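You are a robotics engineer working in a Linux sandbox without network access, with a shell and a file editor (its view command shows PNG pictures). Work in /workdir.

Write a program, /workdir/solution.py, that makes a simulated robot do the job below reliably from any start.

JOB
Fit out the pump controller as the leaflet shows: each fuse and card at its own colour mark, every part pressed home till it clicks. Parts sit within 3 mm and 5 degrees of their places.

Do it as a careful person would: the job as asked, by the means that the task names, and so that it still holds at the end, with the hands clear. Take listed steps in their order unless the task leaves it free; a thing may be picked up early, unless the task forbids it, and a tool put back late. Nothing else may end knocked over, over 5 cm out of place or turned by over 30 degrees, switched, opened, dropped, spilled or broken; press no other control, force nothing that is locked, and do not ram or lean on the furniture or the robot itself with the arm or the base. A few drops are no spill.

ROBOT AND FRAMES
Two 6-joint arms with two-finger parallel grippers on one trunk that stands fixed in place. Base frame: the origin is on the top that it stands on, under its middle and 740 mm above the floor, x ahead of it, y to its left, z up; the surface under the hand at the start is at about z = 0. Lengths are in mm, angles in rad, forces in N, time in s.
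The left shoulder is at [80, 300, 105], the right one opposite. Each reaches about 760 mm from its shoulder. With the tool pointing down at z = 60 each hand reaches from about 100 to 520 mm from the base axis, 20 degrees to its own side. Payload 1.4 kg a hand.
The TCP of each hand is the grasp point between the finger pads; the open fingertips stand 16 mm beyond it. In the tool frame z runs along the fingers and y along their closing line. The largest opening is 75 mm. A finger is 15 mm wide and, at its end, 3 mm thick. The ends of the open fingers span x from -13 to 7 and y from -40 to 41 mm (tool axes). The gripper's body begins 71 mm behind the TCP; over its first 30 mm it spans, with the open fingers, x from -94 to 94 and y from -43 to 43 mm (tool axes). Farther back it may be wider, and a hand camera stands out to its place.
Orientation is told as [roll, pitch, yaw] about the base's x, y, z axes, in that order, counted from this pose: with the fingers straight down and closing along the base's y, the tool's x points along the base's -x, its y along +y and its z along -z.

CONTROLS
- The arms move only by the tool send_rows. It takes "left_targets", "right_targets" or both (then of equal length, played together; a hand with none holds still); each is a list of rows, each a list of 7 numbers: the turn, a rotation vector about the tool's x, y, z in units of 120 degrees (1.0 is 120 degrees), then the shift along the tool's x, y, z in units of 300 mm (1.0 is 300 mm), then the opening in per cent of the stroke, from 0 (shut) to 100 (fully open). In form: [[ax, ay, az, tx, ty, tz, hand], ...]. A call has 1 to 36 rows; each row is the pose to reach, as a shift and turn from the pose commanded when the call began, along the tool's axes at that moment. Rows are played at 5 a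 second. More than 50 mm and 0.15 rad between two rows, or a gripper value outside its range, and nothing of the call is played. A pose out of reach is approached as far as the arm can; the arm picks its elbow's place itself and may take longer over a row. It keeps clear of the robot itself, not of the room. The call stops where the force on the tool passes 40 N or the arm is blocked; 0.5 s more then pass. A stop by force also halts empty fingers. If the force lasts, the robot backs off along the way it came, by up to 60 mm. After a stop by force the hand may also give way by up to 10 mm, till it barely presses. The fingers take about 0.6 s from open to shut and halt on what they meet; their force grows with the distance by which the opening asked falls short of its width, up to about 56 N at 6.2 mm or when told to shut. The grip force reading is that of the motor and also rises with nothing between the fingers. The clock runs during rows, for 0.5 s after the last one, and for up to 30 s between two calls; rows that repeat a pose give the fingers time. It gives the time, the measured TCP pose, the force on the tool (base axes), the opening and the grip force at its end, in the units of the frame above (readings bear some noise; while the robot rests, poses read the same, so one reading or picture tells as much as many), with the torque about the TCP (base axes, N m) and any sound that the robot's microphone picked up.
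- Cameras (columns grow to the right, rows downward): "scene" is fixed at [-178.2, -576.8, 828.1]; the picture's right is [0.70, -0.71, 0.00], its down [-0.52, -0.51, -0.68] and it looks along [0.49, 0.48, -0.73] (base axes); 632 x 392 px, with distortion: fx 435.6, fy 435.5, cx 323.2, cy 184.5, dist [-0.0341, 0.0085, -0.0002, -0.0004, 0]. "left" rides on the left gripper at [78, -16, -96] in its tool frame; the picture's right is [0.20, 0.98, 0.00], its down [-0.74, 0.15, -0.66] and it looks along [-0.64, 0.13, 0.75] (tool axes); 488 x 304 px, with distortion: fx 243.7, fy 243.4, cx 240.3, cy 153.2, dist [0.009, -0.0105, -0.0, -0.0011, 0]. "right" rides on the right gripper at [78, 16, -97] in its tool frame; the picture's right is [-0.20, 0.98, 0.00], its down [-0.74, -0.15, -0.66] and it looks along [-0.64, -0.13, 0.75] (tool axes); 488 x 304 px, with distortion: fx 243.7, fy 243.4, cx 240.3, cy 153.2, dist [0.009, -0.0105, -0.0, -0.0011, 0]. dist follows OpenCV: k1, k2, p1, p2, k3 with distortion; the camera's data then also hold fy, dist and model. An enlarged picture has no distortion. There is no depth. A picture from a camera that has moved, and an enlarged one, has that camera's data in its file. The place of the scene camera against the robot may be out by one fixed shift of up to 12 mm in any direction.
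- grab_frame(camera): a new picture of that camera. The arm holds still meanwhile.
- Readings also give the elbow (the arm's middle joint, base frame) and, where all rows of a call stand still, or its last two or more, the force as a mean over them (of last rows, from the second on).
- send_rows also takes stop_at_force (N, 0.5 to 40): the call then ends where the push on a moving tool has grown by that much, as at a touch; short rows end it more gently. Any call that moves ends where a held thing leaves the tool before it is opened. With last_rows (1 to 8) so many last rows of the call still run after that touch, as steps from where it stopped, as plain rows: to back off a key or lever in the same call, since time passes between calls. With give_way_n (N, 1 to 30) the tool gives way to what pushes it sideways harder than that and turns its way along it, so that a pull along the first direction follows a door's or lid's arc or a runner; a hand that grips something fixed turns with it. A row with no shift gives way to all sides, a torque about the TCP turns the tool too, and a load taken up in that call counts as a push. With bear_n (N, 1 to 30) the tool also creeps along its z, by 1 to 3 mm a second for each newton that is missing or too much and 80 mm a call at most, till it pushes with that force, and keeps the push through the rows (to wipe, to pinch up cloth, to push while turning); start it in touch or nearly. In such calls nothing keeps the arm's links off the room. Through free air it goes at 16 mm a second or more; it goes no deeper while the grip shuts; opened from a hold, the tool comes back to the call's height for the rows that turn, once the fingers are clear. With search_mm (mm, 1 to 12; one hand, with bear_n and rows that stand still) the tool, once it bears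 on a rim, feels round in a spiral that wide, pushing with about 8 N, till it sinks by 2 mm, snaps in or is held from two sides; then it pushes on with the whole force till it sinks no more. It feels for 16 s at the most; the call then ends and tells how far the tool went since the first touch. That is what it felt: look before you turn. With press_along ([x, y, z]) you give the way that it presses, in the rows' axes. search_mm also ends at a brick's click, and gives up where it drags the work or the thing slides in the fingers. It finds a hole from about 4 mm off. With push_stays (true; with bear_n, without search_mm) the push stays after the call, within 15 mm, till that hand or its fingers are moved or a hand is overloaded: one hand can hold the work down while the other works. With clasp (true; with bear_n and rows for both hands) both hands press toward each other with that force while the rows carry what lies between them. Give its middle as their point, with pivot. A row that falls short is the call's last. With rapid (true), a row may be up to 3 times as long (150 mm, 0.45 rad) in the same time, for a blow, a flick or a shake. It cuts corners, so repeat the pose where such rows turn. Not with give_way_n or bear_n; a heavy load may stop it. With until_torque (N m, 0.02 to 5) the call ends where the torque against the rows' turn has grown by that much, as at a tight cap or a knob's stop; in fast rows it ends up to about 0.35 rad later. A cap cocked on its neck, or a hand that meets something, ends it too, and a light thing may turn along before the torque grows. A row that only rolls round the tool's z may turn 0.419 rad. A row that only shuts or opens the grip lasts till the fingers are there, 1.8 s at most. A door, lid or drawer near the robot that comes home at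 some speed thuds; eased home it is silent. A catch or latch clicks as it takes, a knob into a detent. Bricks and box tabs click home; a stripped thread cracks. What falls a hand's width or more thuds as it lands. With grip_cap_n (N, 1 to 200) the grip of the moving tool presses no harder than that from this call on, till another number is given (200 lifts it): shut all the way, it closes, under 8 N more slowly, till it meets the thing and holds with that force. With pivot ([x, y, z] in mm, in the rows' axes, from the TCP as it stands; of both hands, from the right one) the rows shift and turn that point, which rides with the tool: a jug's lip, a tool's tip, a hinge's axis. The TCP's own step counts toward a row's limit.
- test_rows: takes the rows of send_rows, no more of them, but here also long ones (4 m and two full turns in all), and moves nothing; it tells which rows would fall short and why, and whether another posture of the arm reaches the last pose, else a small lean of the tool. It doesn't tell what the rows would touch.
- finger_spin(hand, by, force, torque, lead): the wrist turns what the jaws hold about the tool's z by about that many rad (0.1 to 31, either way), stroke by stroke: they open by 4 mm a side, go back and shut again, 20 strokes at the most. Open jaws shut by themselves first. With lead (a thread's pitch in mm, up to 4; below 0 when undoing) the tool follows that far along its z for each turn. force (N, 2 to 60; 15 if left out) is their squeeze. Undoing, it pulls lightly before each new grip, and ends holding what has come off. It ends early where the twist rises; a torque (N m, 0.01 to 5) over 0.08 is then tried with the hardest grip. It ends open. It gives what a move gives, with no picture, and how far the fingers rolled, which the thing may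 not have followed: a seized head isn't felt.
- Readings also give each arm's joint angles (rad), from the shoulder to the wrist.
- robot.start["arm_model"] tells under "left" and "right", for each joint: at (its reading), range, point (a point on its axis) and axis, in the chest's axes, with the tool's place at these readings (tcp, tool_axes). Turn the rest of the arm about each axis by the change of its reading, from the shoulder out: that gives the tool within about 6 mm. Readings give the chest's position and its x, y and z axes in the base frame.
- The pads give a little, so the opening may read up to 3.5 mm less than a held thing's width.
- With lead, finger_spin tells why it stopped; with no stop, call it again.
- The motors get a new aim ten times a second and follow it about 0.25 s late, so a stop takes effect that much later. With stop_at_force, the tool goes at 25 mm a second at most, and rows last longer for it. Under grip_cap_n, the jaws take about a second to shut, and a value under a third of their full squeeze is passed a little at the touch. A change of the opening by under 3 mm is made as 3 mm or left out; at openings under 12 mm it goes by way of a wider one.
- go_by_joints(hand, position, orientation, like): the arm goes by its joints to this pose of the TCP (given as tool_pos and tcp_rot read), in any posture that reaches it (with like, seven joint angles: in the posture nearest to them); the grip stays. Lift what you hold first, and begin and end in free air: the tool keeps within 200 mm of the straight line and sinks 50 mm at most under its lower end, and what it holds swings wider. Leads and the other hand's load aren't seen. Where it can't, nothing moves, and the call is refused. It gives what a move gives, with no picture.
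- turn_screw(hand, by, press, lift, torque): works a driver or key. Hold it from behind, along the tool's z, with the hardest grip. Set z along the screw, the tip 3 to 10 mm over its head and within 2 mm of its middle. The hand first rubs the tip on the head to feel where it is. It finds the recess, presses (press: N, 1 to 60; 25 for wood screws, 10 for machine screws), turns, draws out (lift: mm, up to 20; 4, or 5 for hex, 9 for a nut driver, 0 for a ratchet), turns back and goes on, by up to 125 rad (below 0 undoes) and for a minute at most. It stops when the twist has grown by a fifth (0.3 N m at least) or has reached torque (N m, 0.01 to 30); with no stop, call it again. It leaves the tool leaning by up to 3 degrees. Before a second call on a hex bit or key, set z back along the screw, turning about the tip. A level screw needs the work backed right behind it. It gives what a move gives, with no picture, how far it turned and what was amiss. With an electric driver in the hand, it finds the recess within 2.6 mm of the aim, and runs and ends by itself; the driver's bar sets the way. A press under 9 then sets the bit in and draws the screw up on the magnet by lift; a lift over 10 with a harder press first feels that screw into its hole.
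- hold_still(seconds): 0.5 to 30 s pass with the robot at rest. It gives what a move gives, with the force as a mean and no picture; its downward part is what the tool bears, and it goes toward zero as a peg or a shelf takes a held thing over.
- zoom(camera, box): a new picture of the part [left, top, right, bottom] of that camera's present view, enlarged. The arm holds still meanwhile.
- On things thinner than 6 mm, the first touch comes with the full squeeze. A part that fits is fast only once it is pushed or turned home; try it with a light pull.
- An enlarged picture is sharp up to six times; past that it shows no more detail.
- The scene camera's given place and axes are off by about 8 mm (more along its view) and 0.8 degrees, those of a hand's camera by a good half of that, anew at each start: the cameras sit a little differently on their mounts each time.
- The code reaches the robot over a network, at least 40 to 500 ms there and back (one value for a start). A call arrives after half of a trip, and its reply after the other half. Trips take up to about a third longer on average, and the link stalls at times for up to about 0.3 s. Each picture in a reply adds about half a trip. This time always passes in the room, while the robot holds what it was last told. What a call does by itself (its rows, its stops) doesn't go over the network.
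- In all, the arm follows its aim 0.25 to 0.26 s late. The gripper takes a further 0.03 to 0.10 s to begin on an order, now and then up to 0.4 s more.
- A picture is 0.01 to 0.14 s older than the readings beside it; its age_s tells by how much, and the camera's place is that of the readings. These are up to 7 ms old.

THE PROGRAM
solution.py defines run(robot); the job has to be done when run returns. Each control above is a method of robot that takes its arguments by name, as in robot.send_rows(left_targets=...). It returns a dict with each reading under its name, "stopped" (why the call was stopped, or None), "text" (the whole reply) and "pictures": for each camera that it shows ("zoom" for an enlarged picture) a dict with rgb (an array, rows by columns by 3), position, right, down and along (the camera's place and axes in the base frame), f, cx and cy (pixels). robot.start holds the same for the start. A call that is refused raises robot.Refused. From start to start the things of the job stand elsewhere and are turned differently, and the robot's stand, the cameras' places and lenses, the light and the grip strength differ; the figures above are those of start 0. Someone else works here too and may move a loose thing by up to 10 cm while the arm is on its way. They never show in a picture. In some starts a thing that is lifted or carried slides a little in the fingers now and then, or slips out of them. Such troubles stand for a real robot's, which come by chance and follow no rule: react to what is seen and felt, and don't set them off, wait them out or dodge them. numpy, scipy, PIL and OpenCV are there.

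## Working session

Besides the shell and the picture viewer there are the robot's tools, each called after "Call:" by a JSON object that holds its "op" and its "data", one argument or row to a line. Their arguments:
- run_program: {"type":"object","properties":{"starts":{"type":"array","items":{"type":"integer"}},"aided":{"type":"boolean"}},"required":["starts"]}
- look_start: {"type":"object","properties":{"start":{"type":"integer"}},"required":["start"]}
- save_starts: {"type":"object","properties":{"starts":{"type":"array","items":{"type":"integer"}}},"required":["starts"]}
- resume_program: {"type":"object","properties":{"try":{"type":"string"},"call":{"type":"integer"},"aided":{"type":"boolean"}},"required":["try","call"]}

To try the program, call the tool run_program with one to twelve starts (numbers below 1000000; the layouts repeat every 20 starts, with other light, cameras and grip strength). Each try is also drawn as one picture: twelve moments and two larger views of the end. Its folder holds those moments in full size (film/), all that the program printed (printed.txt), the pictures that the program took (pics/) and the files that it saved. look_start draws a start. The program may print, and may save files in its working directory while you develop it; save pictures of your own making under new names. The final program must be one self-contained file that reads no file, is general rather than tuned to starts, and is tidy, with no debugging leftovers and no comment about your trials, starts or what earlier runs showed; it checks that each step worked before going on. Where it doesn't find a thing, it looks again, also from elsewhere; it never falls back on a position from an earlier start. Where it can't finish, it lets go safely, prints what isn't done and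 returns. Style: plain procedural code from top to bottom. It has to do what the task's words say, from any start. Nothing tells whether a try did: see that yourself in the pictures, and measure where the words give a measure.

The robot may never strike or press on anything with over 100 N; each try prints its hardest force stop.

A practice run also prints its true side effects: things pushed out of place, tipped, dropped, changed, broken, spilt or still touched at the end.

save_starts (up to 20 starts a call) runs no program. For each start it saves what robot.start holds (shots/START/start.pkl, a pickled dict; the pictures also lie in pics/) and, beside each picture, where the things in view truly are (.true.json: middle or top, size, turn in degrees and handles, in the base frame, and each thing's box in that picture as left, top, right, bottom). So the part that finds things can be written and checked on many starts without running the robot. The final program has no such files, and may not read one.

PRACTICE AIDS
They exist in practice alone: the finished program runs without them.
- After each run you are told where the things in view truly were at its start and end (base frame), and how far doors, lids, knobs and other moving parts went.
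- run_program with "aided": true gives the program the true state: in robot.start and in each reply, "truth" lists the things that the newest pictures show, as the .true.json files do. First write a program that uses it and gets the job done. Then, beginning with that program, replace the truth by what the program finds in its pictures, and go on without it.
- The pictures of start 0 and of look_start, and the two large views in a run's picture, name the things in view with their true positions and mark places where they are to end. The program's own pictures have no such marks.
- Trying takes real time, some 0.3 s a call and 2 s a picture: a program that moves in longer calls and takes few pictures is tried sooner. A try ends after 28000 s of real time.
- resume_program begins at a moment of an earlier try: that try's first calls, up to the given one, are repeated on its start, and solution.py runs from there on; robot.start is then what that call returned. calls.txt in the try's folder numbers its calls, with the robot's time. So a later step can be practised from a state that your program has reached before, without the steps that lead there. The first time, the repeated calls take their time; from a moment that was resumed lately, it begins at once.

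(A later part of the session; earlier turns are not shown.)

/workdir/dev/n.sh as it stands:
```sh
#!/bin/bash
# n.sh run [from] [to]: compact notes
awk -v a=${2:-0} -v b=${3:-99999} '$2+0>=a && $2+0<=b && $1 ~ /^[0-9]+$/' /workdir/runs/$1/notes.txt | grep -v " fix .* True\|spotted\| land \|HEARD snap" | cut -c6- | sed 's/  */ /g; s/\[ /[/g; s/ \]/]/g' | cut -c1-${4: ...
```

```bash
cd /workdir; cat src/i_look.py src/k_survey.py
```

```text
# ---------------------------------------------------------------- taking pictures

HAND_PICTURE = np.array([488.0, 304.0])
LINK_MASKS = (solid(block("hidden", 0, 0, 84, 210, 0, 8) + block("hidden", 8, 0, 104, 90, 0, 140)),
              solid(block("hidden", 132, 0, 360, 104, -50, 50)), solid(block("hidden", 126, 0, 350, 104, -50, 105)),
              solid([("hidden", (-115, -50, -290), (0, 50, -81))]), solid([("hidden", HAND_BOXES[2, 0], HAND_BOXES[2, 1])]))
STAND_MASK = solid(block("hidden", -15, 20, 120, 120, 0, 90))


def view_of(picture):
    image = cv2.GaussianBlur(picture["rgb"].astype(np.float32) / 255, (0, 0), 0.7)
    return dict(rgb=picture["rgb"], image=image, f=picture["f"], c=np.array([picture["cx"], picture["cy"]]))


def set_camera(view, camera):
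    view.update(camera=camera, up=camera[2, :3])


def robot_masks(job, arm, margin):
    """The robot's own body, as it may show in this arm's camera."""
    things = [(STAND_MASK, arm["base"] @ inverse(arm["foot"]))]
    for each in job["arms"].values():
        base, T = base_pose(each, each["state"]), tool_pose(each)
        q = each["q"] + each["state"][6:12]
        points = linkage(q)[0]
        things += [(LINK_MASKS[0], base), (hand_mask(round(each["width"] * 2) / 2, margin if each is arm else 4 if each["part"] is None else 1.6), T)]
        things += [(LINK_MASKS[i], base @ pose(spun(2, q[0]) @ spun(1, q[1:i + 1].sum()), points[i])) for i in (1, 2)[:2 - (each is arm)]]
        things += [(mask, T) for mask in LINK_MASKS[3:] if each is not arm]
    return things


def part_pose(job, part):
    for arm in job["arms"].values():
        if arm["part"] is part:
            return tool_pose(arm) @ arm["in_hand"]
    return part["T"]


def other_parts(job, *but):
    return [(part["model"], part_pose(job, part)) for part in job["parts"] if part["T"] is not None and all(part is not each for each in but)]


def finger_line(view, T, width):
    """Points on the fingers' contours that the hand's camera sees."""
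    eye, points, ways = inverse(T)[:3, 3], [], []
    z = -FINGER_DEPTH[:8]
    back, front, thick = finger_section(z)
    for side in (-1, 1):
        runs = [np.c_[front, side * (width / 2 + thick), z][1:], np.array([(7, side * (width / 2 + y), 16) for y in (0.3, 1.4)])]
        if width > 10 and width / 2 - side * eye[1] > 8:
            runs.append(np.c_[np.r_[5, back], side * (width / 2 + 2.33 * np.maximum(-np.r_[16, z], 0) / 34), np.r_[16, z]][::-1])
        for run in runs:
            for a, b in zip(run, run[1:]):
                points += [a + (b - a) * share for share in (0.15, 0.38, 0.62, 0.85)]
                ways += [unit(b - a) * side] * 4
    points = np.array(points)
    pixels = project(view, apply(T, points))
    across = unit(project(view, apply(T, points + 0.1 * np.array(ways))) - pixels)[:, ::-1] * (1, -1)
    return dict(points=points, pixels=pixels, across=across, change=np.full(points.shape, 0.35))


def measure_mount(job, arm):
    """Find where the camera sits on the hand, from the fingertips at three openings."""
    shots = []
    for opening in (75, 42, 15):
        send(job, arm, [np.eye(4)] * 3, opening)
        shots.append((picture_of(job, arm, np.array([245, 138]), np.array([250, 156])), arm["width"]))

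    def seen(state):
        return inverse(mount_pose(arm, state))

    anchor, H = sensitivity(arm, seen, TIP)
    offsets, contrast = np.array(list(itertools.product(np.arange(-14, 14.1, 1.4), repeat=3))), 0
    for view, width in shots:
        contour = finger_line(view, anchor, width)
        light = np.log(cv2.GaussianBlur(view["image"], (0, 0), 1.5).max(2) + 0.05)
        pixels = project(view, apply(anchor, contour["points"] + offsets[:, None]))
        step = sample(light, pixels + contour["across"] * 4) - sample(light, pixels - contour["across"] * 4)
        contrast = contrast + np.clip(step, -0.5, 0.5).sum((1, 2))
    T, prior = anchor @ shift(offsets[contrast.argmax()]), np.linalg.inv(H @ arm["doubt"] @ H.T)
    for reach in (6, 4, 3, 2, 2):
        contours = [finger_line(view, T, width) for view, width in shots]
        rows = np.concatenate([edge_rows(view, T, contour, TIP) for (view, _), contour in zip(shots, contours)])
        offset, clear = np.concatenate([match_edges(view, contour, reach) for (view, _), contour in zip(shots, contours)], 1)
        step, info = robust_step(rows, offset, clear ** 2, reach, prior, departure(anchor, T, TIP))
        T = nudge(T, step, TIP)
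    support = np.mean(clear * np.exp(-0.5 * (offset - rows @ step) ** 2))
    note("mount", arm["name"], support, departure(anchor, T, TIP))
    if support > 0.35:
        learn(arm, seen, TIP, dict(T=T, info=info))
    return support > 0.35


def locate(job, arm, view):
    """Fit the kit to a picture and teach the arm's filter with it."""
    def seen(state):
        return inverse(tool_pose(arm, state=state) @ mount_pose(arm, state))

    forget(arm)
    pivot = apply(tool_pose(arm), TIP)
    anchor, H = sensitivity(arm, seen, pivot)
    doubt = H @ arm["doubt"] @ H.T
    set_camera(view, inverse(anchor))
    others = placed(robot_masks(job, arm, 1.5) + other_parts(job), view["camera"])
    blur = view["f"] * (np.sqrt(np.trace(doubt[:3, :3])) + np.sqrt(np.trace(doubt[3:, 3:])) / 200)
    T, reach = anchor, int(np.clip(2 * blur, 3, 12))
    if blur > 6 and view["f"] < 300:
        T = inverse(best_turn(view, [(KIT, anchor)] + others, min(13, 2 * blur / view["f"] / DEG))) @ anchor
    reaches = [r for r in (12, 9, 6, 4) if r <= reach] + [3, 2, 2]
    fit = fit_edges([(view, np.eye(4), others)], KIT, T, np.linalg.inv(doubt), reaches, pivot, anchor)
    step = departure(anchor, fit["T"], pivot)
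    good = fit["support"] > 0.36 and fit["count"] > (25 if arm["fixes"] else 300) and step @ np.linalg.solve(doubt, step) < 150
    note("fix", arm["name"], good, fit["support"], fit["count"], blur, step[:3] / DEG, step[3:])
    if good:
        learn(arm, seen, pivot, fit)
        arm["fixes"] += 1
    set_camera(view, inverse(seen(arm["state"])))
    return good


def balance(arm, view, things):
    """Take the camera's colour cast out of a picture; the mat tells the cast."""
    if len(arm["hues"]) < 9 and view["fixed"]:
        pixels = pixel_grid(view, 9)
        pixels = pixels[cast(view, placed(things, view["camera"]), pixels)["colour"] == MAT]
        if len(pixels) > 100:
            hue = np.median(sample(view["image"], pixels[:, None])[:, 0], 0) / ALBEDO[MAT]
            arm["hues"].append(hue / hue.mean())
    if arm["hues"]:
        view["image"] = view["image"] / np.median(arm["hues"], 0).astype(np.float32)


def picture_of(job, arm, middle=HAND_PICTURE / 2, size=HAND_PICTURE):
    return view_of(job["robot"].zoom(camera=arm["name"], box=np.r_[middle - size / 2, middle + size / 2].tolist())["pictures"]["zoom"])


def photograph(job, arm, place=None, span=None, subjects=(), fix=True):
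    """A picture by a hand's camera, whole or enlarged round a place, ready for finding parts in it."""
    size, middle = HAND_PICTURE, HAND_PICTURE / 2
    if place is not None:
        lens, spot = job["lenses"][arm["name"]], apply(inverse(tool_pose(arm) @ mount_pose(arm)), place)
        size = HAND_PICTURE * np.clip(span * lens["f"] / max(spot[2], 30) / HAND_PICTURE[1], 1 / 6, 1)
        middle = np.clip(project(lens, spot), size / 2, HAND_PICTURE - size / 2)
    view = picture_of(job, arm, middle, size)
    view["fixed"] = fix and (locate(job, arm, view) or place is not None and locate(job, arm, picture_of(job, arm)))
    set_camera(view, tool_pose(arm) @ mount_pose(arm))
    view["robot"] = robot_masks(job, arm, 1.5 if place is None else 0.6)
    view["things"] = [(KIT, np.eye(4))] + view["robot"] + other_parts(job, *subjects)
    balance(arm, view, view["things"])
    background(view, view["things"])
    return view


def find_kit(start):
    """The robot's frame in the kit's frame, roughly, from the scene camera."""
    picture = start["pictures"]["scene"]
    camera = camera_pose(picture)
    K = np.array([[picture["f"], 0, picture["cx"]], [0, picture.get("fy", picture["f"]), picture["cy"]], [0, 0, 1]])
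    image = cv2.undistort(picture["rgb"], K, np.array(picture.get("dist", np.zeros(5)), float))
    view = view_of(dict(picture, rgb=image))
    x, y = np.meshgrid(np.arange(-116, 206, 8.0), np.arange(-380, 381, 8.0))
    above = dict(f=2000.0, c=np.zeros(2), up=-EZ)
    hit = cast(above, [(KIT, pose(DOWN, (0, 0, 2000)))], np.c_[-x.ravel(), y.ravel()])
    points, wanted = np.c_[x.ravel(), y.ravel(), 2000 - hit["depth"]], tones(shaded(above, hit))
    tone = tones(cv2.GaussianBlur(view["image"], (0, 0), 1.0))
    tone -= np.median(tone.reshape(-1, 3), 0) - tones(ALBEDO[TABLE] * 0.85)
    best = np.array([330.0, 0, 0])
    for spans, counts, skip in (((80, 440, 0.2), (9, 45, 5), 5), ((14, 14, 0.06), (8, 8, 7), 1)):
        places = best + np.array(list(itertools.product(*map(np.linspace, np.negative(spans), spans, counts))))
        kits = inverse(camera) @ np.array([pose(turn(yaw * EZ), (a, b, 0)) for a, b, yaw in places])
        seen = sample(tone, project(view, apply(kits, points[::skip])))
        bare = np.exp(-0.5 * ((seen - tones(ALBEDO[TABLE]))[..., :2] ** 2).sum(2))
        best = places[(np.exp(-0.25 * ((seen - wanted[::skip]) ** 2).sum(2)) - bare).sum(1).argmax()]
    return inverse(pose(turn(best[2] * EZ), (best[0], best[1], 0)))


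def in_sight(job, arm, cameras, points):
    """For each camera pose and point: pixels per mm on the bench there, or 0 where the shut fingers or the frame hide it."""
    lens = job["lenses"][arm["name"]]
    local = apply(inverse(cameras), points)
    u, v = np.moveaxis(project(lens, local), -1, 0)
    tip = project(lens, apply(inverse(mount_pose(arm)), TIP))
    free = (u > 25) & (u < 463) & (v > 22) & (v < 250) & (v < tip[1] - 25 + 1.1 * np.abs(u - tip[0])) & (local[..., 2] > 60)
    distance = np.linalg.norm(local, axis=-1)
    return free * lens["f"] / distance * (cameras[..., 2, 3, None] / distance) ** 1.5


def lookouts(job, arm, count, heights):
    """Random postures from which the camera looks down on the bench."""
    chance = job["chance"]
    q = chance.uniform((-1.5, -2.5, 0.6, 0.2, -1.1, -1.95), (1.5, -0.6, 2.5, 1.72, 1.1, 1.95), (count, 6))
    T = tool_pose(arm, q)
    cameras = T @ mount_pose(arm)
    keep = (cameras[:, 2, 3] > heights[0]) & (cameras[:, 2, 3] < heights[1]) & (cameras[:, 2, 2] < -0.7)
    keep[keep] = lowest_point(arm, T[keep]) > TRAVEL_HEIGHT + (10 if arm["fixes"] else 40)
    other = other_arm(job, arm)
    keep[keep] = np.minimum(room_gap(arm, q[keep]), arms_gap(arm, q[keep], other, tucked(0.3 * SIDES[other["name"]])) - 40) > 25
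    return q[keep], cameras[keep]


def first_fix(job, arm):
    """Look at the backplane till the arm knows where it is."""
    board = np.array(list(itertools.product(range(-90, 91, 30), range(-240, 241, 40), [20])), float)
    q, cameras = lookouts(job, arm, 30000, (220, 320))
    worth = in_sight(job, arm, cameras, board).sum(1)
    for _ in range(8):
        best = worth.argmax()
        if travel(job, arm, q[best], 0):
            photograph(job, arm)
        worth = worth * (1 - 0.5 * np.exp(-np.sum((q - q[best]) ** 2, 1)))
        if arm["fixes"] >= 3:
            return True
    return arm["fixes"] > 0


def sweep(job, spots, times):
    """Pictures that show each spot on the bench so many times, as far as the arms can."""
    options = [(arm, *lookouts(job, arm, 40000, (150, 260))) for arm in job["arms"].values()]
    quality = np.clip((np.concatenate([in_sight(job, arm, cameras, spots) for arm, _, cameras in options]) - 0.45) / 0.55, 0, 1)
    choices = [(arm, each) for arm, q, _ in options for each in q]
    wanted, chosen, views = np.full(len(spots), float(times)), [], []
    while len(chosen) < 30:
        gain = np.minimum(quality, wanted).sum(1)
        best = gain.argmax()
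        if gain[best] < max(0.012 * len(spots), 0.2):
            break
        chosen.append(choices[best])
        wanted = np.maximum(wanted - quality[best], 0)
        quality[[arm is choices[best][0] and np.abs(q - choices[best][1]).max() < 0.3 for arm, q in choices]] = 0
    for arm in job["arms"].values():
        stops = [q for owner, q in chosen if owner is arm]
        if stops:
            park(job, other_arm(job, arm))
        while stops:
            q = stops.pop(int(np.argmin([np.linalg.norm(stop - arm["q"]) for stop in stops])))
            if travel(job, arm, q, 0):
                views.append(photograph(job, arm))
    return views


SIGHT_LINES = np.array([turn(bearing * DEG * EZ) @ turn(slope * DEG * EY) @ -EZ for slope in (12, 30, 46, 60) for bearing in range(0, 360, 30)])
SIGHT_AXES = np.array([[facing(way) @ turn(spin * DEG * EZ) @ turn(-0.3 * EX) for spin in range(0, 360, 20)] for way in SIGHT_LINES])


def shown_shares(things, model, T, points):
    """For each line of sight: the share of some points of a part that other things do not hide."""
    shares, lens = [], dict(f=1000.0, c=np.zeros(2))
    for way in SIGHT_LINES:
        scene = placed([(model, T)] + things, pose(facing(way), apply(T, model["middle"]) - 200 * way))
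        shares.append(np.mean(cast(lens, scene, project(lens, apply(scene[0][1], points * 0.99)))["thing"] == 0))
    return np.array(shares)


def viewpoints(job, place, costs):
    """Arms, postures and lines of sight for a close look at a place, the best first. Costs rate the lines for each arm."""
    found = []
    for name, distance in itertools.product(costs, (200, 260)):
        arm, cameras = job["arms"][name], np.tile(np.eye(4), SIGHT_AXES.shape[:2] + (1, 1))
        cameras[..., :3, :3], cameras[..., :3, 3] = SIGHT_AXES, place - distance * SIGHT_LINES[:, None]
        T = cameras @ inverse(mount_pose(arm))
        q = posture(arm, T)
        cost = costs[name][:, None] + 0.3 * np.abs(q - arm["q"]).max(-1) + distance / 100
        cost[(joint_room(q) < 0.03) | (lowest_point(arm, T) < TRAVEL_HEIGHT - 3) | (np.minimum(room_gap(arm, q), own_gap(arm, q)) < 14)] = np.inf
        found += [(cost[i, j], arm, q[i, j], SIGHT_LINES[i]) for i, j in zip(*np.nonzero(cost < cost.min(1, keepdims=True) + 0.15))]
    return [each[1:] for each in sorted(found, key=lambda each: each[0])]


def close_look(job, part, place, taken, rivals):
    """An enlarged picture of a part near a place, from another side than the lines of sight taken; its own is added to them."""
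    model, T = part["model"], shift(place - part["model"]["middle"]) if part["T"] is None else part["T"]
    cost = 2 * (1 + SIGHT_LINES[:, 2]) + sum(4 * np.exp(-np.sum((SIGHT_LINES - way) ** 2, 1) / 0.5) for way in taken)
    cost -= 4 * shown_shares([(KIT, np.eye(4)), (STAND_MASK, job["stand"])] + other_parts(job, part, *rivals), model, T, model["skin"][::3])
    for arm, q, way in viewpoints(job, place, dict.fromkeys(SIDES, cost))[:12:3]:
        other = other_arm(job, arm)
        if (np.linalg.norm(balls(other, other["q"]) - place + way * np.arange(0, 201, 40)[:, None, None], axis=2) < BALL_RADII + 35).any():
            park(job, other)
        if travel(job, arm, q, 0):
            taken.append(way)
            return photograph(job, arm, place, np.linalg.norm(model["size"]) * 1.2 + 25, [part] + rivals)
    return None


def new_job(robot):
    start = robot.start
    stand = find_kit(start)
    lenses = {name: dict(f=start["pictures"][name]["f"], c=np.array([start["pictures"][name][key] for key in ("cx", "cy")])) for name in SIDES}
    return dict(robot=robot, stand=stand, arms={name: new_arm(name, start, stand) for name in SIDES}, lenses=lenses, chance=np.random.default_rng(1),
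                parts=[dict(name=name, model=MODELS[name], T=None, place=None, home=False, tries=0, doubts=0, failures=[], leads=[], refuted=[]) for name in ORDER])


def calibrate(job):
    for arm in job["arms"].values():
        park(job, arm)
    for arm in job["arms"].values():
        for _ in range(3):
            if measure_mount(job, arm):
                break
            travel(job, arm, job["chance"].permutation(lookouts(job, arm, 5000, (180, 260))[0])[0])
        if not first_fix(job, arm):
            return False
        park(job, arm)
    return True


def bench_spots():
    return np.array(list(itertools.product(range(-225, 206, 30), range(-515, 486, 30), [15])), float)
# ---------------------------------------------------------------- finding where the parts lie

MAP_CELL = 3.0
MAP_POINTS = np.stack(np.meshgrid(*map(np.arange, *BENCH, [MAP_CELL] * 2), [13.0], indexing="ij"), -1)[:, :, 0]
MAP_POINTS[(np.abs(MAP_POINTS[..., :2]) < (85, 145)).all(2), 2] += 16
TELLING = {"wireless": ["purple"], "converter": ["white", "metal"], "processor": ["card"], "cooler": ["brass"], "plug": ["green"], "relay": ["black"],
           **{colour + " fuse": [colour] for colour in FUSE_COLOURS}, **{colour + " card": ["card"] for colour in CARD_COLOURS}}
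LOOKALIKES = {"converter": "relay", "green fuse": "plug", "processor": "white card"}


def sharpness(view, points):
    """Pixels per mm at points on the bench; 0 where the view does not show them."""
    local = apply(inverse(view["camera"]), points)
    distance = np.linalg.norm(local, axis=-1)
    shown = cv2.remap(view["open"], np.float32(project(view, local) / 2 - 0.25).reshape(len(points), -1, 2), None, cv2.INTER_NEAREST)
    return shown.reshape(distance.shape) * (local[..., 2] > 40) * view["f"] / distance * (view["camera"][2, 3] / distance)


def colour_maps(views, colours):
    """Maps of the bench: for each colour, how well it fits what the known things do not explain."""
    total, weight = 0, 0.1
    for view in views:
        worth = np.minimum(sharpness(view, MAP_POINTS), 1.5)[..., None] ** 3
        votes = np.maximum(evidence(view, [list(COLOURS).index(colour) for colour in colours]), 0)
        pixels = project(view, apply(inverse(view["camera"]), MAP_POINTS)) / 2 - 0.25
        total, weight = total + worth * np.dstack([sample(layer, pixels) for layer in cv2.split(votes)]), weight + worth
    return dict(zip(colours, np.moveaxis(total / weight, -1, 0)))


def likely_places(job, maps, name, count):
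    size = np.sort(MODELS[name]["size"])[1]
    heat = cv2.GaussianBlur(np.max([maps[colour] for colour in TELLING[name]], 0), (0, 0), size / 4 / MAP_CELL)
    heat[(MAP_POINTS[..., 0] > 212) & (np.abs(MAP_POINTS[..., 1]) < 250)] = 0
    for arm in job["arms"].values():
        heat[np.linalg.norm(MAP_POINTS - base_pose(arm, arm["state"])[:3, 3], axis=2) < 75] = 0
    places = []
    while len(places) < count and heat.max() > 0.08:
        places.append(MAP_POINTS.reshape(-1, 3)[heat.argmax()])
        heat[np.linalg.norm(MAP_POINTS - places[-1], axis=2) < size * 0.8 + 4] = 0
    return places


def best_views(views, place, count):
    round_it = place + 7 * np.array(list(itertools.product(range(-2, 3), range(-2, 3), [0])))
    worth = np.array([scales.mean() * np.mean(scales > 0) ** 3 for scales in (sharpness(view, round_it) for view in views)])
    return [views[i] for i in np.argsort(-worth)[:count] if worth[i] > 0.5 * worth.max()]


def explain(view, model, T):
    """Count a part among the known things of a view."""
    local = inverse(view["camera"]) @ T
    flat = project(view, apply(local, model["skin"])) / 2 - 0.25
    if apply(local, model["middle"])[2] > 40:
        mask = np.zeros(view["known"].shape, np.uint8)
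        cv2.fillConvexPoly(mask, cv2.convexHull(np.int32(flat + 0.5)), 1)
        tone = view["tone"][mask > 0]
        view["known"][mask > 0] = np.max([view["known"][mask > 0]] + [likelihood(tone, colour) for colour in np.unique(model["colour"])], 0)
        view["things"] = view["things"] + [(model, T)]


def spot_parts(job, views):
    """Give the parts without a place the best places that the views show; the plainest go first."""
    missing = [part for part in job["parts"] if part["T"] is None]
    names = [part["name"] for part in missing]
    maps = colour_maps(views, sorted({colour for name in names for colour in TELLING[name]}))
    guesses = []
    for name in dict.fromkeys(names):
        guesses += [dict(name=name, place=place) for place in likely_places(job, maps, name, sum(TELLING[other] == TELLING[name] for other in names) + 3)]
        guesses += [dict(name=name, place=np.array(top), holder=True) for kind, top, _ in HOLDERS if kind == MODELS[name]["kind"]]
    refuted = [(part["name"], place) for part in missing for place in part["refuted"]]
    guesses = leads = [dict(guess, worth=np.inf, promise=0, stale=True) for guess in guesses
                       if not any(name == guess["name"] and np.linalg.norm((place - guess["place"])[:2]) < 12 for name, place in refuted)]
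    while guesses:
        guess = max(guesses, key=lambda each: each["worth"])
        model = MODELS[guess["name"]]
        if guess["stale"]:
            shown = best_views(views, guess["place"], 2)
            fits = shown and ([refine(shown, model, shift(guess["place"]))] if "holder" in guess else identify(shown, guess["name"], guess["place"], 4))
            fits = [fit for fit in fits if fit["colour"] > 0.3]
            guess.update(fits[0] if fits else dict(worth=0), stale=False)
            guess["promise"] = max(guess["promise"], guess["worth"])
            continue
        if guess["worth"] < 100:
            break
        note("spotted", guess["name"], apply(guess["T"], model["middle"]), guess["T"][2, :3], guess["worth"], guess["colour"], guess["support"])
        next(part for part in missing if part["name"] == guess["name"] and part["T"] is None)["T"] = guess["T"]
        for view in views:
            explain(view, model, guess["T"])
        wanted = [part["name"] for part in missing if part["T"] is None]
        guesses = [each for each in guesses if each is not guess and each["name"] in wanted]
        for each in guesses:
            reach = np.linalg.norm(model["size"]) + np.linalg.norm(MODELS[each["name"]]["size"])
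            each["stale"] |= np.linalg.norm(each["place"] - guess["place"]) < reach / 2
    for part in missing:
        part["leads"] = [guess["place"] for guess in sorted(leads, key=lambda each: -each["promise"])
                         if guess["name"] == part["name"] and (guess["promise"] > 30 or "holder" not in guess)]


def settle(part, T, eye):
    """Take a measured pose as the part's; one that is nearly in a holder or nearly on the kit is taken to be just so."""
    model, points = part["model"], apply(T, part["model"]["skin"])
    held = [shift(top) @ twin for kind, top, _ in HOLDERS for twin in model["twins"] if kind == model["kind"]]
    rests = abs(np.sort(points[:, 2] - ground(points))[2]) < 2.5
    part["T"] = next((each for each in held if max(np.divide(gap(T, each), (1.2, 2))) < 1), lowered(model, T, eye) if rests else T)
    part["place"] = apply(part["T"], model["middle"])


def convincing(fit):
    return fit["colour"] > 0.55 and fit["support"] > 0.28


def study(job, part, place):
    """Look at a place closely, from several sides, till the part's pose is plain. False if the part is not there."""
    model, views, taken = part["model"], [], []
    known = [] if part["T"] is None else [part["T"]]
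    rivals = [] if known else [other for other in job["parts"] if other["T"] is not None and not other["home"]
                               and np.linalg.norm(apply(other["T"], other["model"]["middle"]) - place) < 14]
    while len(views) < 4:
        view = close_look(job, part, place, taken, rivals)
        if view is None:
            break
        views.append(view)
        fits = weigh(views, part["name"], place, known)
        note("study", part["name"], apply(fits[0]["T"], model["middle"]), fits[0]["T"][2, :3], np.array([fit["worth"] for fit in fits[:3]]), fits[0]["colour"], fits[0]["support"], fits[0]["newest"]["colour"])
        snap("study", view, model, fits[0]["T"])
        if fits[0]["colour"] < 0.1 or len(views) > 1 and not convincing(fits[0]):
            break
        known, place = [fit["T"] for fit in fits[:4]], apply(fits[0]["T"], model["middle"])
        if len(views) > 1 and (len(fits) == 1 or fits[0]["worth"] - fits[1]["worth"] > min(150, 0.15 * fits[0]["worth"])):
            break
    part["T"] = None
    if not views or not convincing(fits[0]):
        part["refuted"].append(place)
        return False
    T = fits[0]["T"]
    if fits[0]["newest"]["colour"] < 0.2:
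        return False
    for other in job["parts"]:
        alike = other["model"]["kind"] == model["kind"] and other["name"] != part["name"] and not other["home"]
        if alike or any(other is rival for rival in rivals):
            fit = refine(views, other["model"], T) if alike else identify(views, other["name"], place)[0]
            if fit["worth"] > refine(views, model, T)["worth"] * 1.03:
                note("it is", other["name"])
                part["refuted"].append(place)
                part["leads"] += [] if other["T"] is None else [apply(other["T"], other["model"]["middle"])]
                other["T"] = fit["T"]
                return False
    if part["name"] in LOOKALIKES and identify(views, LOOKALIKES[part["name"]], place)[0]["worth"] > refine(views, model, T)["worth"] * 1.03:
        note("it is a", LOOKALIKES[part["name"]])
        part["refuted"].append(place)
        return False
    for rival in rivals:
        rival.update(T=None, place=None)
    settle(part, T, views[0]["camera"][:3, 3])
    return True


def find_part(job, part):
    """Make sure of a part's pose: where it was last seen, then round that place, then all over the bench."""
    part["refuted"] = []
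    if part["T"] is not None:
        part["place"] = apply(part["T"], part["model"]["middle"])
    for reach in (0, 135, 2000):
        if reach == 2000 or reach and part["place"] is not None:
            note("search", part["name"], reach, part["place"])
            spots = bench_spots()
            spot_parts(job, sweep(job, spots if reach == 2000 else spots[np.linalg.norm((spots - part["place"])[:, :2], axis=1) < reach], 2))
        if part["T"] is not None and study(job, part, apply(part["T"], part["model"]["middle"])):
            return True
        if reach or part["place"] is None:
            leads = [place for place in part["leads"] if all(np.linalg.norm(place - other) > 12 for other in part["refuted"])]
            part["leads"] = []
            if any(study(job, part, place) for place in leads[:3]):
                return True
    return False
```

```bash
cd /workdir; cat dev/hooks.py; for s in 24 26; do echo == $s; dev/n.sh 015_start$s 95 9999 120 | head -75; done
```

```text
# ---- development hooks
import pickle, time, sys, os, traceback, resource
np.set_printoptions(precision=2, suppress=True, linewidth=200)
_LOG = dict(calls=0, t=0.0, file=None, pics=0, truth={}, wall=time.time())


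def note(*items):
    if _LOG["file"] is None:
        _LOG["file"] = open("notes.txt", "w") if "/runs/" in os.getcwd() or os.environ.get("NOTEFILE") or not os.getcwd().startswith("/workdir/dev") else sys.stdout
    print("%4d %6.1f p%d" % (_LOG["calls"], _LOG["t"], _LOG["pics"]), *["%.2f" % x if isinstance(x, (float, np.floating)) else x for x in items], file=_LOG["file"], flush=True)


class Logged:
    def __init__(self, robot):
        self.robot, self.start, self.Refused = robot, robot.start, robot.Refused
        self.file = open("log.pk", "wb")
        pickle.dump(robot.start, self.file)

    def __getattr__(self, name):
        def call(**k):
            if _LOG["t"] > _LOG.get("limit", 1e9):
                raise TimeoutError("dev limit")
            r = getattr(self.robot, name)(**k)
            _LOG["calls"] += 1
            _LOG["t"] = r.get("time_s", _LOG["t"])
            _LOG["pics"] += name == "zoom"
            for t in r.get("truth", []):
                _LOG["truth"][t["name"], tuple(t["centre"])] = t
            pickle.dump((name, k, {a: b for a, b in r.items() if a != "pictures"}), self.file)
            self.file.flush()
            if r.get("stopped") and "stop_at_force" not in k:
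                note("STOPPED", r["stopped"][:110])
            if r.get("heard"):
                note("HEARD", r["heard"])
            for key in r:
                if "leant" in key or "out of reach" in key:
                    note("WARN", key)
            return r
        return call


def keep(name, thing):
    pickle.dump(thing, open(name + ".pk", "wb"))


def slim(view):
    out = {k: v for k, v in view.items() if k in ("rgb", "f", "c", "camera", "up", "fixed")}
    out["gain"] = view["image"].mean((0, 1)) / (view["rgb"].mean((0, 1)) / 255)
    out["robot"] = [({k: m[k] for k in ("lo", "hi", "colour")}, T) for m, T in view["robot"]]
    out["n"] = _LOG["pics"]
    return out


def snap(tag, view, model, T):
    local = inverse(view["camera"]) @ T
    im = view["rgb"].copy()
    for u, v in outline(view, [(model, local)] + placed(view["things"], view["camera"]), 0, 5)["pixels"]:
        cv2.circle(im, (int(u + .5), int(v + .5)), 1, (255, 255, 0), -1)
    os.makedirs("snaps", exist_ok=True)
    cv2.imwrite("snaps/%03d_%s.jpg" % (_LOG["pics"], tag), im[..., ::-1])
    with open("views.pk", "ab") as f:
        out = slim(view); out["rgb"] = cv2.imencode(".png", out["rgb"])[1]
        pickle.dump((tag, next(k for k in MODELS if MODELS[k] is model), T, out, [(next(k for k in MODELS if MODELS[k] is m), P) for m, P in view["things"] if "kind" in m]), f)


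_run = run


def run(robot):
    try:
        _run(Logged(robot))
    except TimeoutError:
        note("time limit")
    except Exception:
        note(traceback.format_exc())
        print(traceback.format_exc()[-600:])
    note("cpu", time.process_time(), "wall", time.time() - _LOG["wall"], "MB", resource.getrusage(resource.RUSAGE_SELF).ru_maxrss / 1024)
== 24
 172.5 p39 fix right False 0.00 0 2.89 [0. 0. 0.] [0. -0. -0.]
 182.7 p42 TRY green fuse 1
 211.9 p43 study green fuse [-45.91 -253.48 14.06] [-1. 0.04 -0.05] [965.38 560.7 298.53] 1.28 0.63 1.28
 215.8 p44 study green fuse [-46.27 -252.91 10.38] [1. -0.01 -0.05] [1140.76 606.83 571.35] 1.83 0.64 2.33
 215.8 p44 plan green fuse inf
 215.8 p44 plan green fuse inf
 215.8 p44 TRY green fuse 2
 220.7 p45 study green fuse [-46.18 -252.96 11.21] [1. -0.07 0.02] [1262.42 1015.53 1005.73] 2.43 0.59 2.43
 224.7 p46 study green fuse [-46.29 -253.09 10.73] [1. -0. 0.] [1329.02 800.16 772.56] 2.49 0.62 2.50
 224.7 p46 plan green fuse inf
 224.7 p46 plan green fuse inf
 224.7 p46 TRY green fuse 3
 230.0 p47 study green fuse [-46.07 -252.97 11.24] [1. -0.06 0.01] [1256.32 994.17 758.99] 2.36 0.61 2.36
 233.9 p48 study green fuse [-46.23 -253.07 10.51] [-1. 0.01 0.02] [1303.08 845.99 759.1] 2.41 0.62 2.39
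 233.9 p48 plan green fuse inf
 233.9 p48 plan green fuse inf
 233.9 p48 TRY relay 1
 238.8 p49 study relay [64.85 -304.41 28.88] [0. -0.05 1.] [2971.09 2236.32 2193.21] 2.14 0.44 2.14
 243.3 p50 study relay [64.69 -303.7 28.48] [-0.01 0.02 1.] [3508.09 2883.38 2812.99] 2.48 0.45 2.83
 243.3 p50 plan relay 0.60 ('right', 'x', 0.96, 0.3)
 248.4 p51 before pick 0.50 2.61 [0.81 0.01 -0.25 0.18 0.29 0.87]
 248.4 p51 pick right 5 1.72 [0. -0. -1.] [64.7 -301.47 38.62]
 256.7 p51 crept [-0.59 -0.18 -0.5]
 258.1 p51 shut 25.00 25.50
 260.2 p52 in hand 0.50 2.80 278 [-0.64 1.39 -0.27 -0.35 -0.33 0.69] 0.00
 260.2 p52 plan relay 0.29 ('right', 'x', 0.95, 0.3)
 264.2 p54 in hand 0.48 1.73 287 [-0.64 0.05 -0.24 -0.09 -0.37 0.15] 0.00
 277.1 p55 watcher [0.43 -0.75 -0.5] 0.65
 277.1 p56 watched True 0.50 2.15 228 [0.09 -0.03 0.09 0.45 0.08 0.94]
 282.0 p56 WARN right hand out of reach, approached as far as the arm can
 282.0 p56 PUSH relay 0 False [0.22 -0.92 0.18 0.13 -0.11 3.11] [0. 0.]
 282.0 p56 REFUSED 31 is not a number from 1 to 30
 282.0 p56 HARDER False 3.11
 283.5 p56 eased 3.70 False
 285.2 p57 in hand 0.47 1.56 291 [-0.47 -0.56 -0.09 0.37 -0.16 0.02] 0.00
 289.0 p59 fix left False 0.11 358 2.65 [-0.01 0.02 -0.04] [-0.15 -0.35 0.19]
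 289.0 p60 watched True 0.49 2.18 240 [0.08 0.07 0.05 0.44 0.15 0.94]
 297.2 p60 WARN right hand out of reach, approached as far as the arm can
 297.2 p60 PUSH relay 1 False [0.52 -0.59 0.03 0.33 0.51 4.15] [0. 0.]
 297.2 p60 REFUSED 31 is not a number from 1 to 30
 297.2 p60 HARDER False 4.15
 299.0 p60 WARN right hand out of reach, approached as far as the arm can
 299.0 p60 eased 5.11 False
 300.7 p61 in hand 0.43 1.64 291 [-0.04 -0.49 0.09 0.45 0.1 -0.13] 0.00
 304.7 p63 watched True 0.49 2.09 245 [0.14 0.08 0. -0.22 -0.02 -0.35]
 312.6 p63 WARN right hand out of reach, approached as far as the arm can
 312.6 p63 PUSH relay 2 False [0.69 -1.1 0.07 -0.56 0.59 3.1] [0.59 0.58]
 312.6 p63 REFUSED 31 is not a number from 1 to 30
 312.6 p63 HARDER False 3.10
 314.2 p63 WARN right hand out of reach, approached as far as the arm can
 314.2 p63 eased 3.10 False
 318.9 p64 in hand 0.45 1.61 291 [-0.1 -0.06 0.1 0.06 0.09 -0.29] 0.00
 322.8 p66 watched True 0.50 2.10 246 [0.13 0.03 0.04 -0.03 0.08 -0.13]
 330.9 p66 WARN right hand out of reach, approached as far as the arm can
 330.9 p66 PUSH relay 3 True [0.73 -1.82 -0.12 -0.13 0.8 -0.39] [-0.41 -0.05]
 332.2 p66 eased 0.29 True
 335.7 p67 seated? relay 0.46 1.21 [-2.22 -1.65 -0.12 -0.08 -0.28 0.7]
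 335.7 p67 RESULT relay True
 335.7 p67 TRY red card 1
 344.9 p68 study red card [-0.54 221.89 32.07] [-0.04 -0.01 1.] [2405.99 1925.34 1709.62] 1.72 0.69 1.72
 349.1 p69 study red card [0.45 222.05 32.4] [0. -0. 1.] [4413.61 3530.85 818.76] 1.97 0.66 2.22
 349.1 p69 plan red card 0.64 ('right', 'y', 0.95, 0.3)
 354.1 p70 before pick 0.62 2.13 [0. -0.04 -0.01 0.03 0.07 -0.21]
 354.1 p70 pick right 5 21.30 [0. 0. -1.] [-2.53 221.9 45.2]
 360.8 p70 crept [0.53 -0.14 0.05]
 362.8 p70 shut 63.20 64.00
 364.8 p71 in hand 0.61 2.04 385 [0.29 0.14 0.07 -0.19 -0.22 0.41] 0.00
 364.8 p71 plan red card 0.35 ('right', 'y', 0.95, 0.3)
 368.1 p73 in hand 0.59 1.64 388 [0.43 -0.25 0.16 -0.15 -0.23 0.11] 0.00
 377.0 p74 watcher [0.62 -0.36 -0.69] 0.68
 377.0 p75 watched True 0.49 1.18 277 [-0.04 0.16 -0. 0.07 -0.12 -0.]
 393.2 p75 PUSH red card 0 False [0.99 -2.36 0.18 -1.45 0.89 6.15] [0. 0.]
 394.5 p75 eased 9.64 False
 395.9 p76 in hand 0.55 1.48 388 [0.4 0.01 0.16 0.06 -0.22 0.17] 0.00
 399.8 p78 watched True 0.51 1.20 273 [-0.05 -0.08 0.02 0.29 -0.13 0.07]
== 26
 150.2 p42 TRY converter 1
 177.5 p43 study converter [103.13 -365.27 25.23] [0.93 -0.36 -0.11] [724.88 702.49 644.87] 0.93 0.34 0.93
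 183.4 p44 study converter [107.8 -348.5 23.54] [-0.08 1. -0.02] [416.48 414.66 406.28] 0.51 0.25 0.10
 183.4 p44 search converter 135 [106.21 -359.31 24.47]
 212.5 p53 study converter [185.9 -373.09 25.6] [0.52 -0.26 -0.81] [116.87 89.01 85.68] -0.08 0.30 -0.08
 214.5 p54 study converter [189.11 -374.5 21.86] [0.95 -0.31 0.02] [144.19 92.57 27.01] -0.17 0.32 -0.17
 217.0 p55 study converter [112.47 -225.49 24.17] [0.32 -0.05 -0.94] [2348.92 2347.92 2332.85] 2.48 0.32 2.48
 221.0 p56 study converter [110.28 -226.08 27.03] [0. 0.84 -0.54] [2048.68 1996.6 1924.07] 2.34 0.32 1.97
 225.4 p57 study converter [110.27 -226.08 27.04] [0. 0.84 -0.54] [1792.68 1775.11 1723.87] 2.27 0.26 2.12
 230.7 p58 study converter [107.89 -350.36 22.93] [0.19 0.98 0.1] [560.18 550.03 540.12] 0.77 0.29 0.77
 234.2 p59 study converter [104.62 -358.09 28.53] [0.19 -0.98 -0.04] [377.24 352.36 325.82] 0.65 0.24 0.30
 234.2 p59 search converter 2000 [106.21 -359.31 24.47]
 329.8 p90 study converter [101.56 287.74 14.14] [0.93 -0.11 -0.35] [1718.15 1704.73 1623.19] 2.27 0.50 2.27
 333.1 p91 study converter [98.64 283.66 21.22] [-1. -0. 0.01] [1971.91 1785.02 1274.97] 1.69 0.55 1.39
 333.1 p91 plan converter 3.27 ('left', 'y', 0.98, 0.2) ('right', 'x', 0.94, 2.0)
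 341.4 p92 before pick 0.42 1.48 [-0.22 0.49 0.29 0.1 -0.07 0.24]
 341.4 p92 pick left 5 4.80 [0. 0. -1.] [99.52 286.96 28.78]
 346.8 p92 crept [-0.08 0.8 0.24]
 347.9 p92 shut 30.90 31.80
 349.7 p93 in hand 0.49 2.40 317 [-0.15 -2.53 0.19 -0.45 0.05 -1.26] 0.00
 349.7 p93 plan converter 3.14 ('left', 'y', 0.99, 0.0) ('right', 'x', 0.94, 2.0)
 353.4 p94 in hand 0.50 1.55 317 [0.06 -0.13 0.46 -0.05 -0.03 -0.01] 0.00
 358.0 p95 to take 0.48 0.75 176 [-1.86 3.61 2.39 -3.45 1.24 1.17]
 363.9 p95 crept [1.08 -0.81 0.19]
 363.9 p95 giver pushed 0.20 0.00
 365.1 p95 shut 23.70 24.80
 371.9 p96 in hand 0.42 0.23 247 [0.07 -0.53 0.07 -1.04 0.44 1.1] 0.00
 371.9 p96 plan converter 2.55 ('right', 'x', 0.94, 2.6)
 377.4 p98 in hand 0.40 0.63 250 [0.02 -0.74 0.08 -1.51 0.11 2.08] 0.00
 384.4 p99 watcher [-0. -0.5 -0.87] -0.50
 384.4 p100 watched True 0.57 0.15 288 [0.44 0.03 -0.07 0.25 1.2 -0.62]
 394.7 p100 PUSH converter 0 False [2.54 -0.45 -0.22 -2.13 -0.35 3.22] [0. 0.]
 395.6 p100 eased 5.31 False
 396.8 p101 in hand 0.43 0.59 258 [0.32 0.22 0.19 0.13 0.18 -0.13] 0.00
 399.9 p102 fix right False 0.26 482 1.07 [0. 0.03 0.06] [-0.24 0.17 0.15]
 399.9 p104 watched True 0.50 0.06 283 [0.1 0.18 -0.08 0.59 0.47 -0.15]
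 407.0 p104 PUSH converter 1 False [2.26 -1.72 -0.25 0.04 0.67 6.52] [0. 0.]
 407.9 p104 eased 9.57 False
 409.1 p105 in hand 0.40 0.68 247 [0.05 2.37 0.19 -0.28 0.07 0.57] 0.00
 412.2 p107 watched True 0.55 0.15 289 [0.17 0.19 0.24 0. 0.43 -0.26]
 419.2 p107 PUSH converter 2 False [2.58 -0.59 -0.16 -1.77 0.68 -0.19] [0.41 -0.15]
 419.2 p107 REFUSED 31 is not a number from 1 to 30
 419.2 p107 HARDER False -0.19
 420.1 p107 eased 1.53 False
 422.7 p108 in hand 0.41 0.72 253 [-0.12 1.55 0.23 0.46 0.12 -0.54] 0.00
 425.9 p110 watched True 0.58 0.34 287 [0.35 0.11 0.08 0.13 0.6 -0.3]
 434.6 p110 PUSH converter 3 False [5.35 -3.02 0.23 8.01 15.34 7.21] [-1.27 2.17]
 435.5 p110 eased 10.22 False
 436.7 p111 in hand 0.41 0.93 246 [0.05 0.73 0.27 0.09 0.1 -0.19] 0.00
 440.0 p113 watched True 0.53 0.20 289 [0.01 0.14 0.14 0.06 0.32 -0.15]
 448.8 p113 PUSH converter 4 False [2.45 -1.3 -0.28 -2.25 0.58 3.16] [-0.99 0.45]
 449.7 p113 eased 5.44 False
 452.1 p114 in hand 0.42 0.88 244 [0.1 0.67 0.25 0.21 0.1 -0.19] 0.00
 455.2 p116 watched True 0.52 0.17 287 [-0.05 0.16 0.13 0.11 0.23 -0.11]
 463.9 p116 PUSH converter 5 False [2.16 -0.77 -0.21 -1.4 0.24 0.51] [-0.6 0.58]
 463.9 p116 REFUSED 31 is not a number from 1 to 30
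 463.9 p116 HARDER False 0.51
 464.9 p116 eased 1.93 False
 467.3 p117 in hand 0.43 0.88 249 [0.04 1.02 0.28 0.2 0.14 -0.19] 0.00
 470.2 p119 watched True 0.58 0.48 290 [0.29 0.15 0.22 0.08 0.77 -0.42]
 480.6 p119 PUSH converter 6 False [3.3 -0.36 -0.3 -1.12 0.8 2.99] [-0.35 0.17]
 481.5 p119 eased 6.03 False
 495.7 p120 put down converter [-195.59 -64.56 10.72] 1
 495.7 p120 RESULT converter False
 495.7 p120 TRY converter 2
 498.2 p121 fix right False 0.00 0 8.67 [0. 0. 0.] [0. 0. -0.]
 498.2 p122 study converter [-195.77 -64.42 9.3] [-0. 0.02 1.] [467.09 177.53 171.43] -0.69 0.58 -0.69
 498.2 p122 search converter 135 [-195.59 -64.56 10.72]
 532.8 p129 study converter [-107.09 -133.5 21.55] [0.27 -0.03 -0.96] [98.59 89.95 -64.93] -0.22 0.39 -0.22
 535.7 p130 study converter [-102.99 -252.47 21.64] [-0.12 -0.16 -0.98] [141.42 135.53 98.2] -0.13 0.37 -0.13
 538.9 p131 study converter [-105.46 -0.54 13.53] [-0.18 -0.01 -0.98] [92.72 90.09 15.62] -0.25 0.41 -0.25
 538.9 p131 search converter 2000 [-195.59 -64.56 10.72]
 562.7 p137 Traceback (most recent call last):
 562.7 p137 cpu 74.69 wall 927.62 MB 350.11
```

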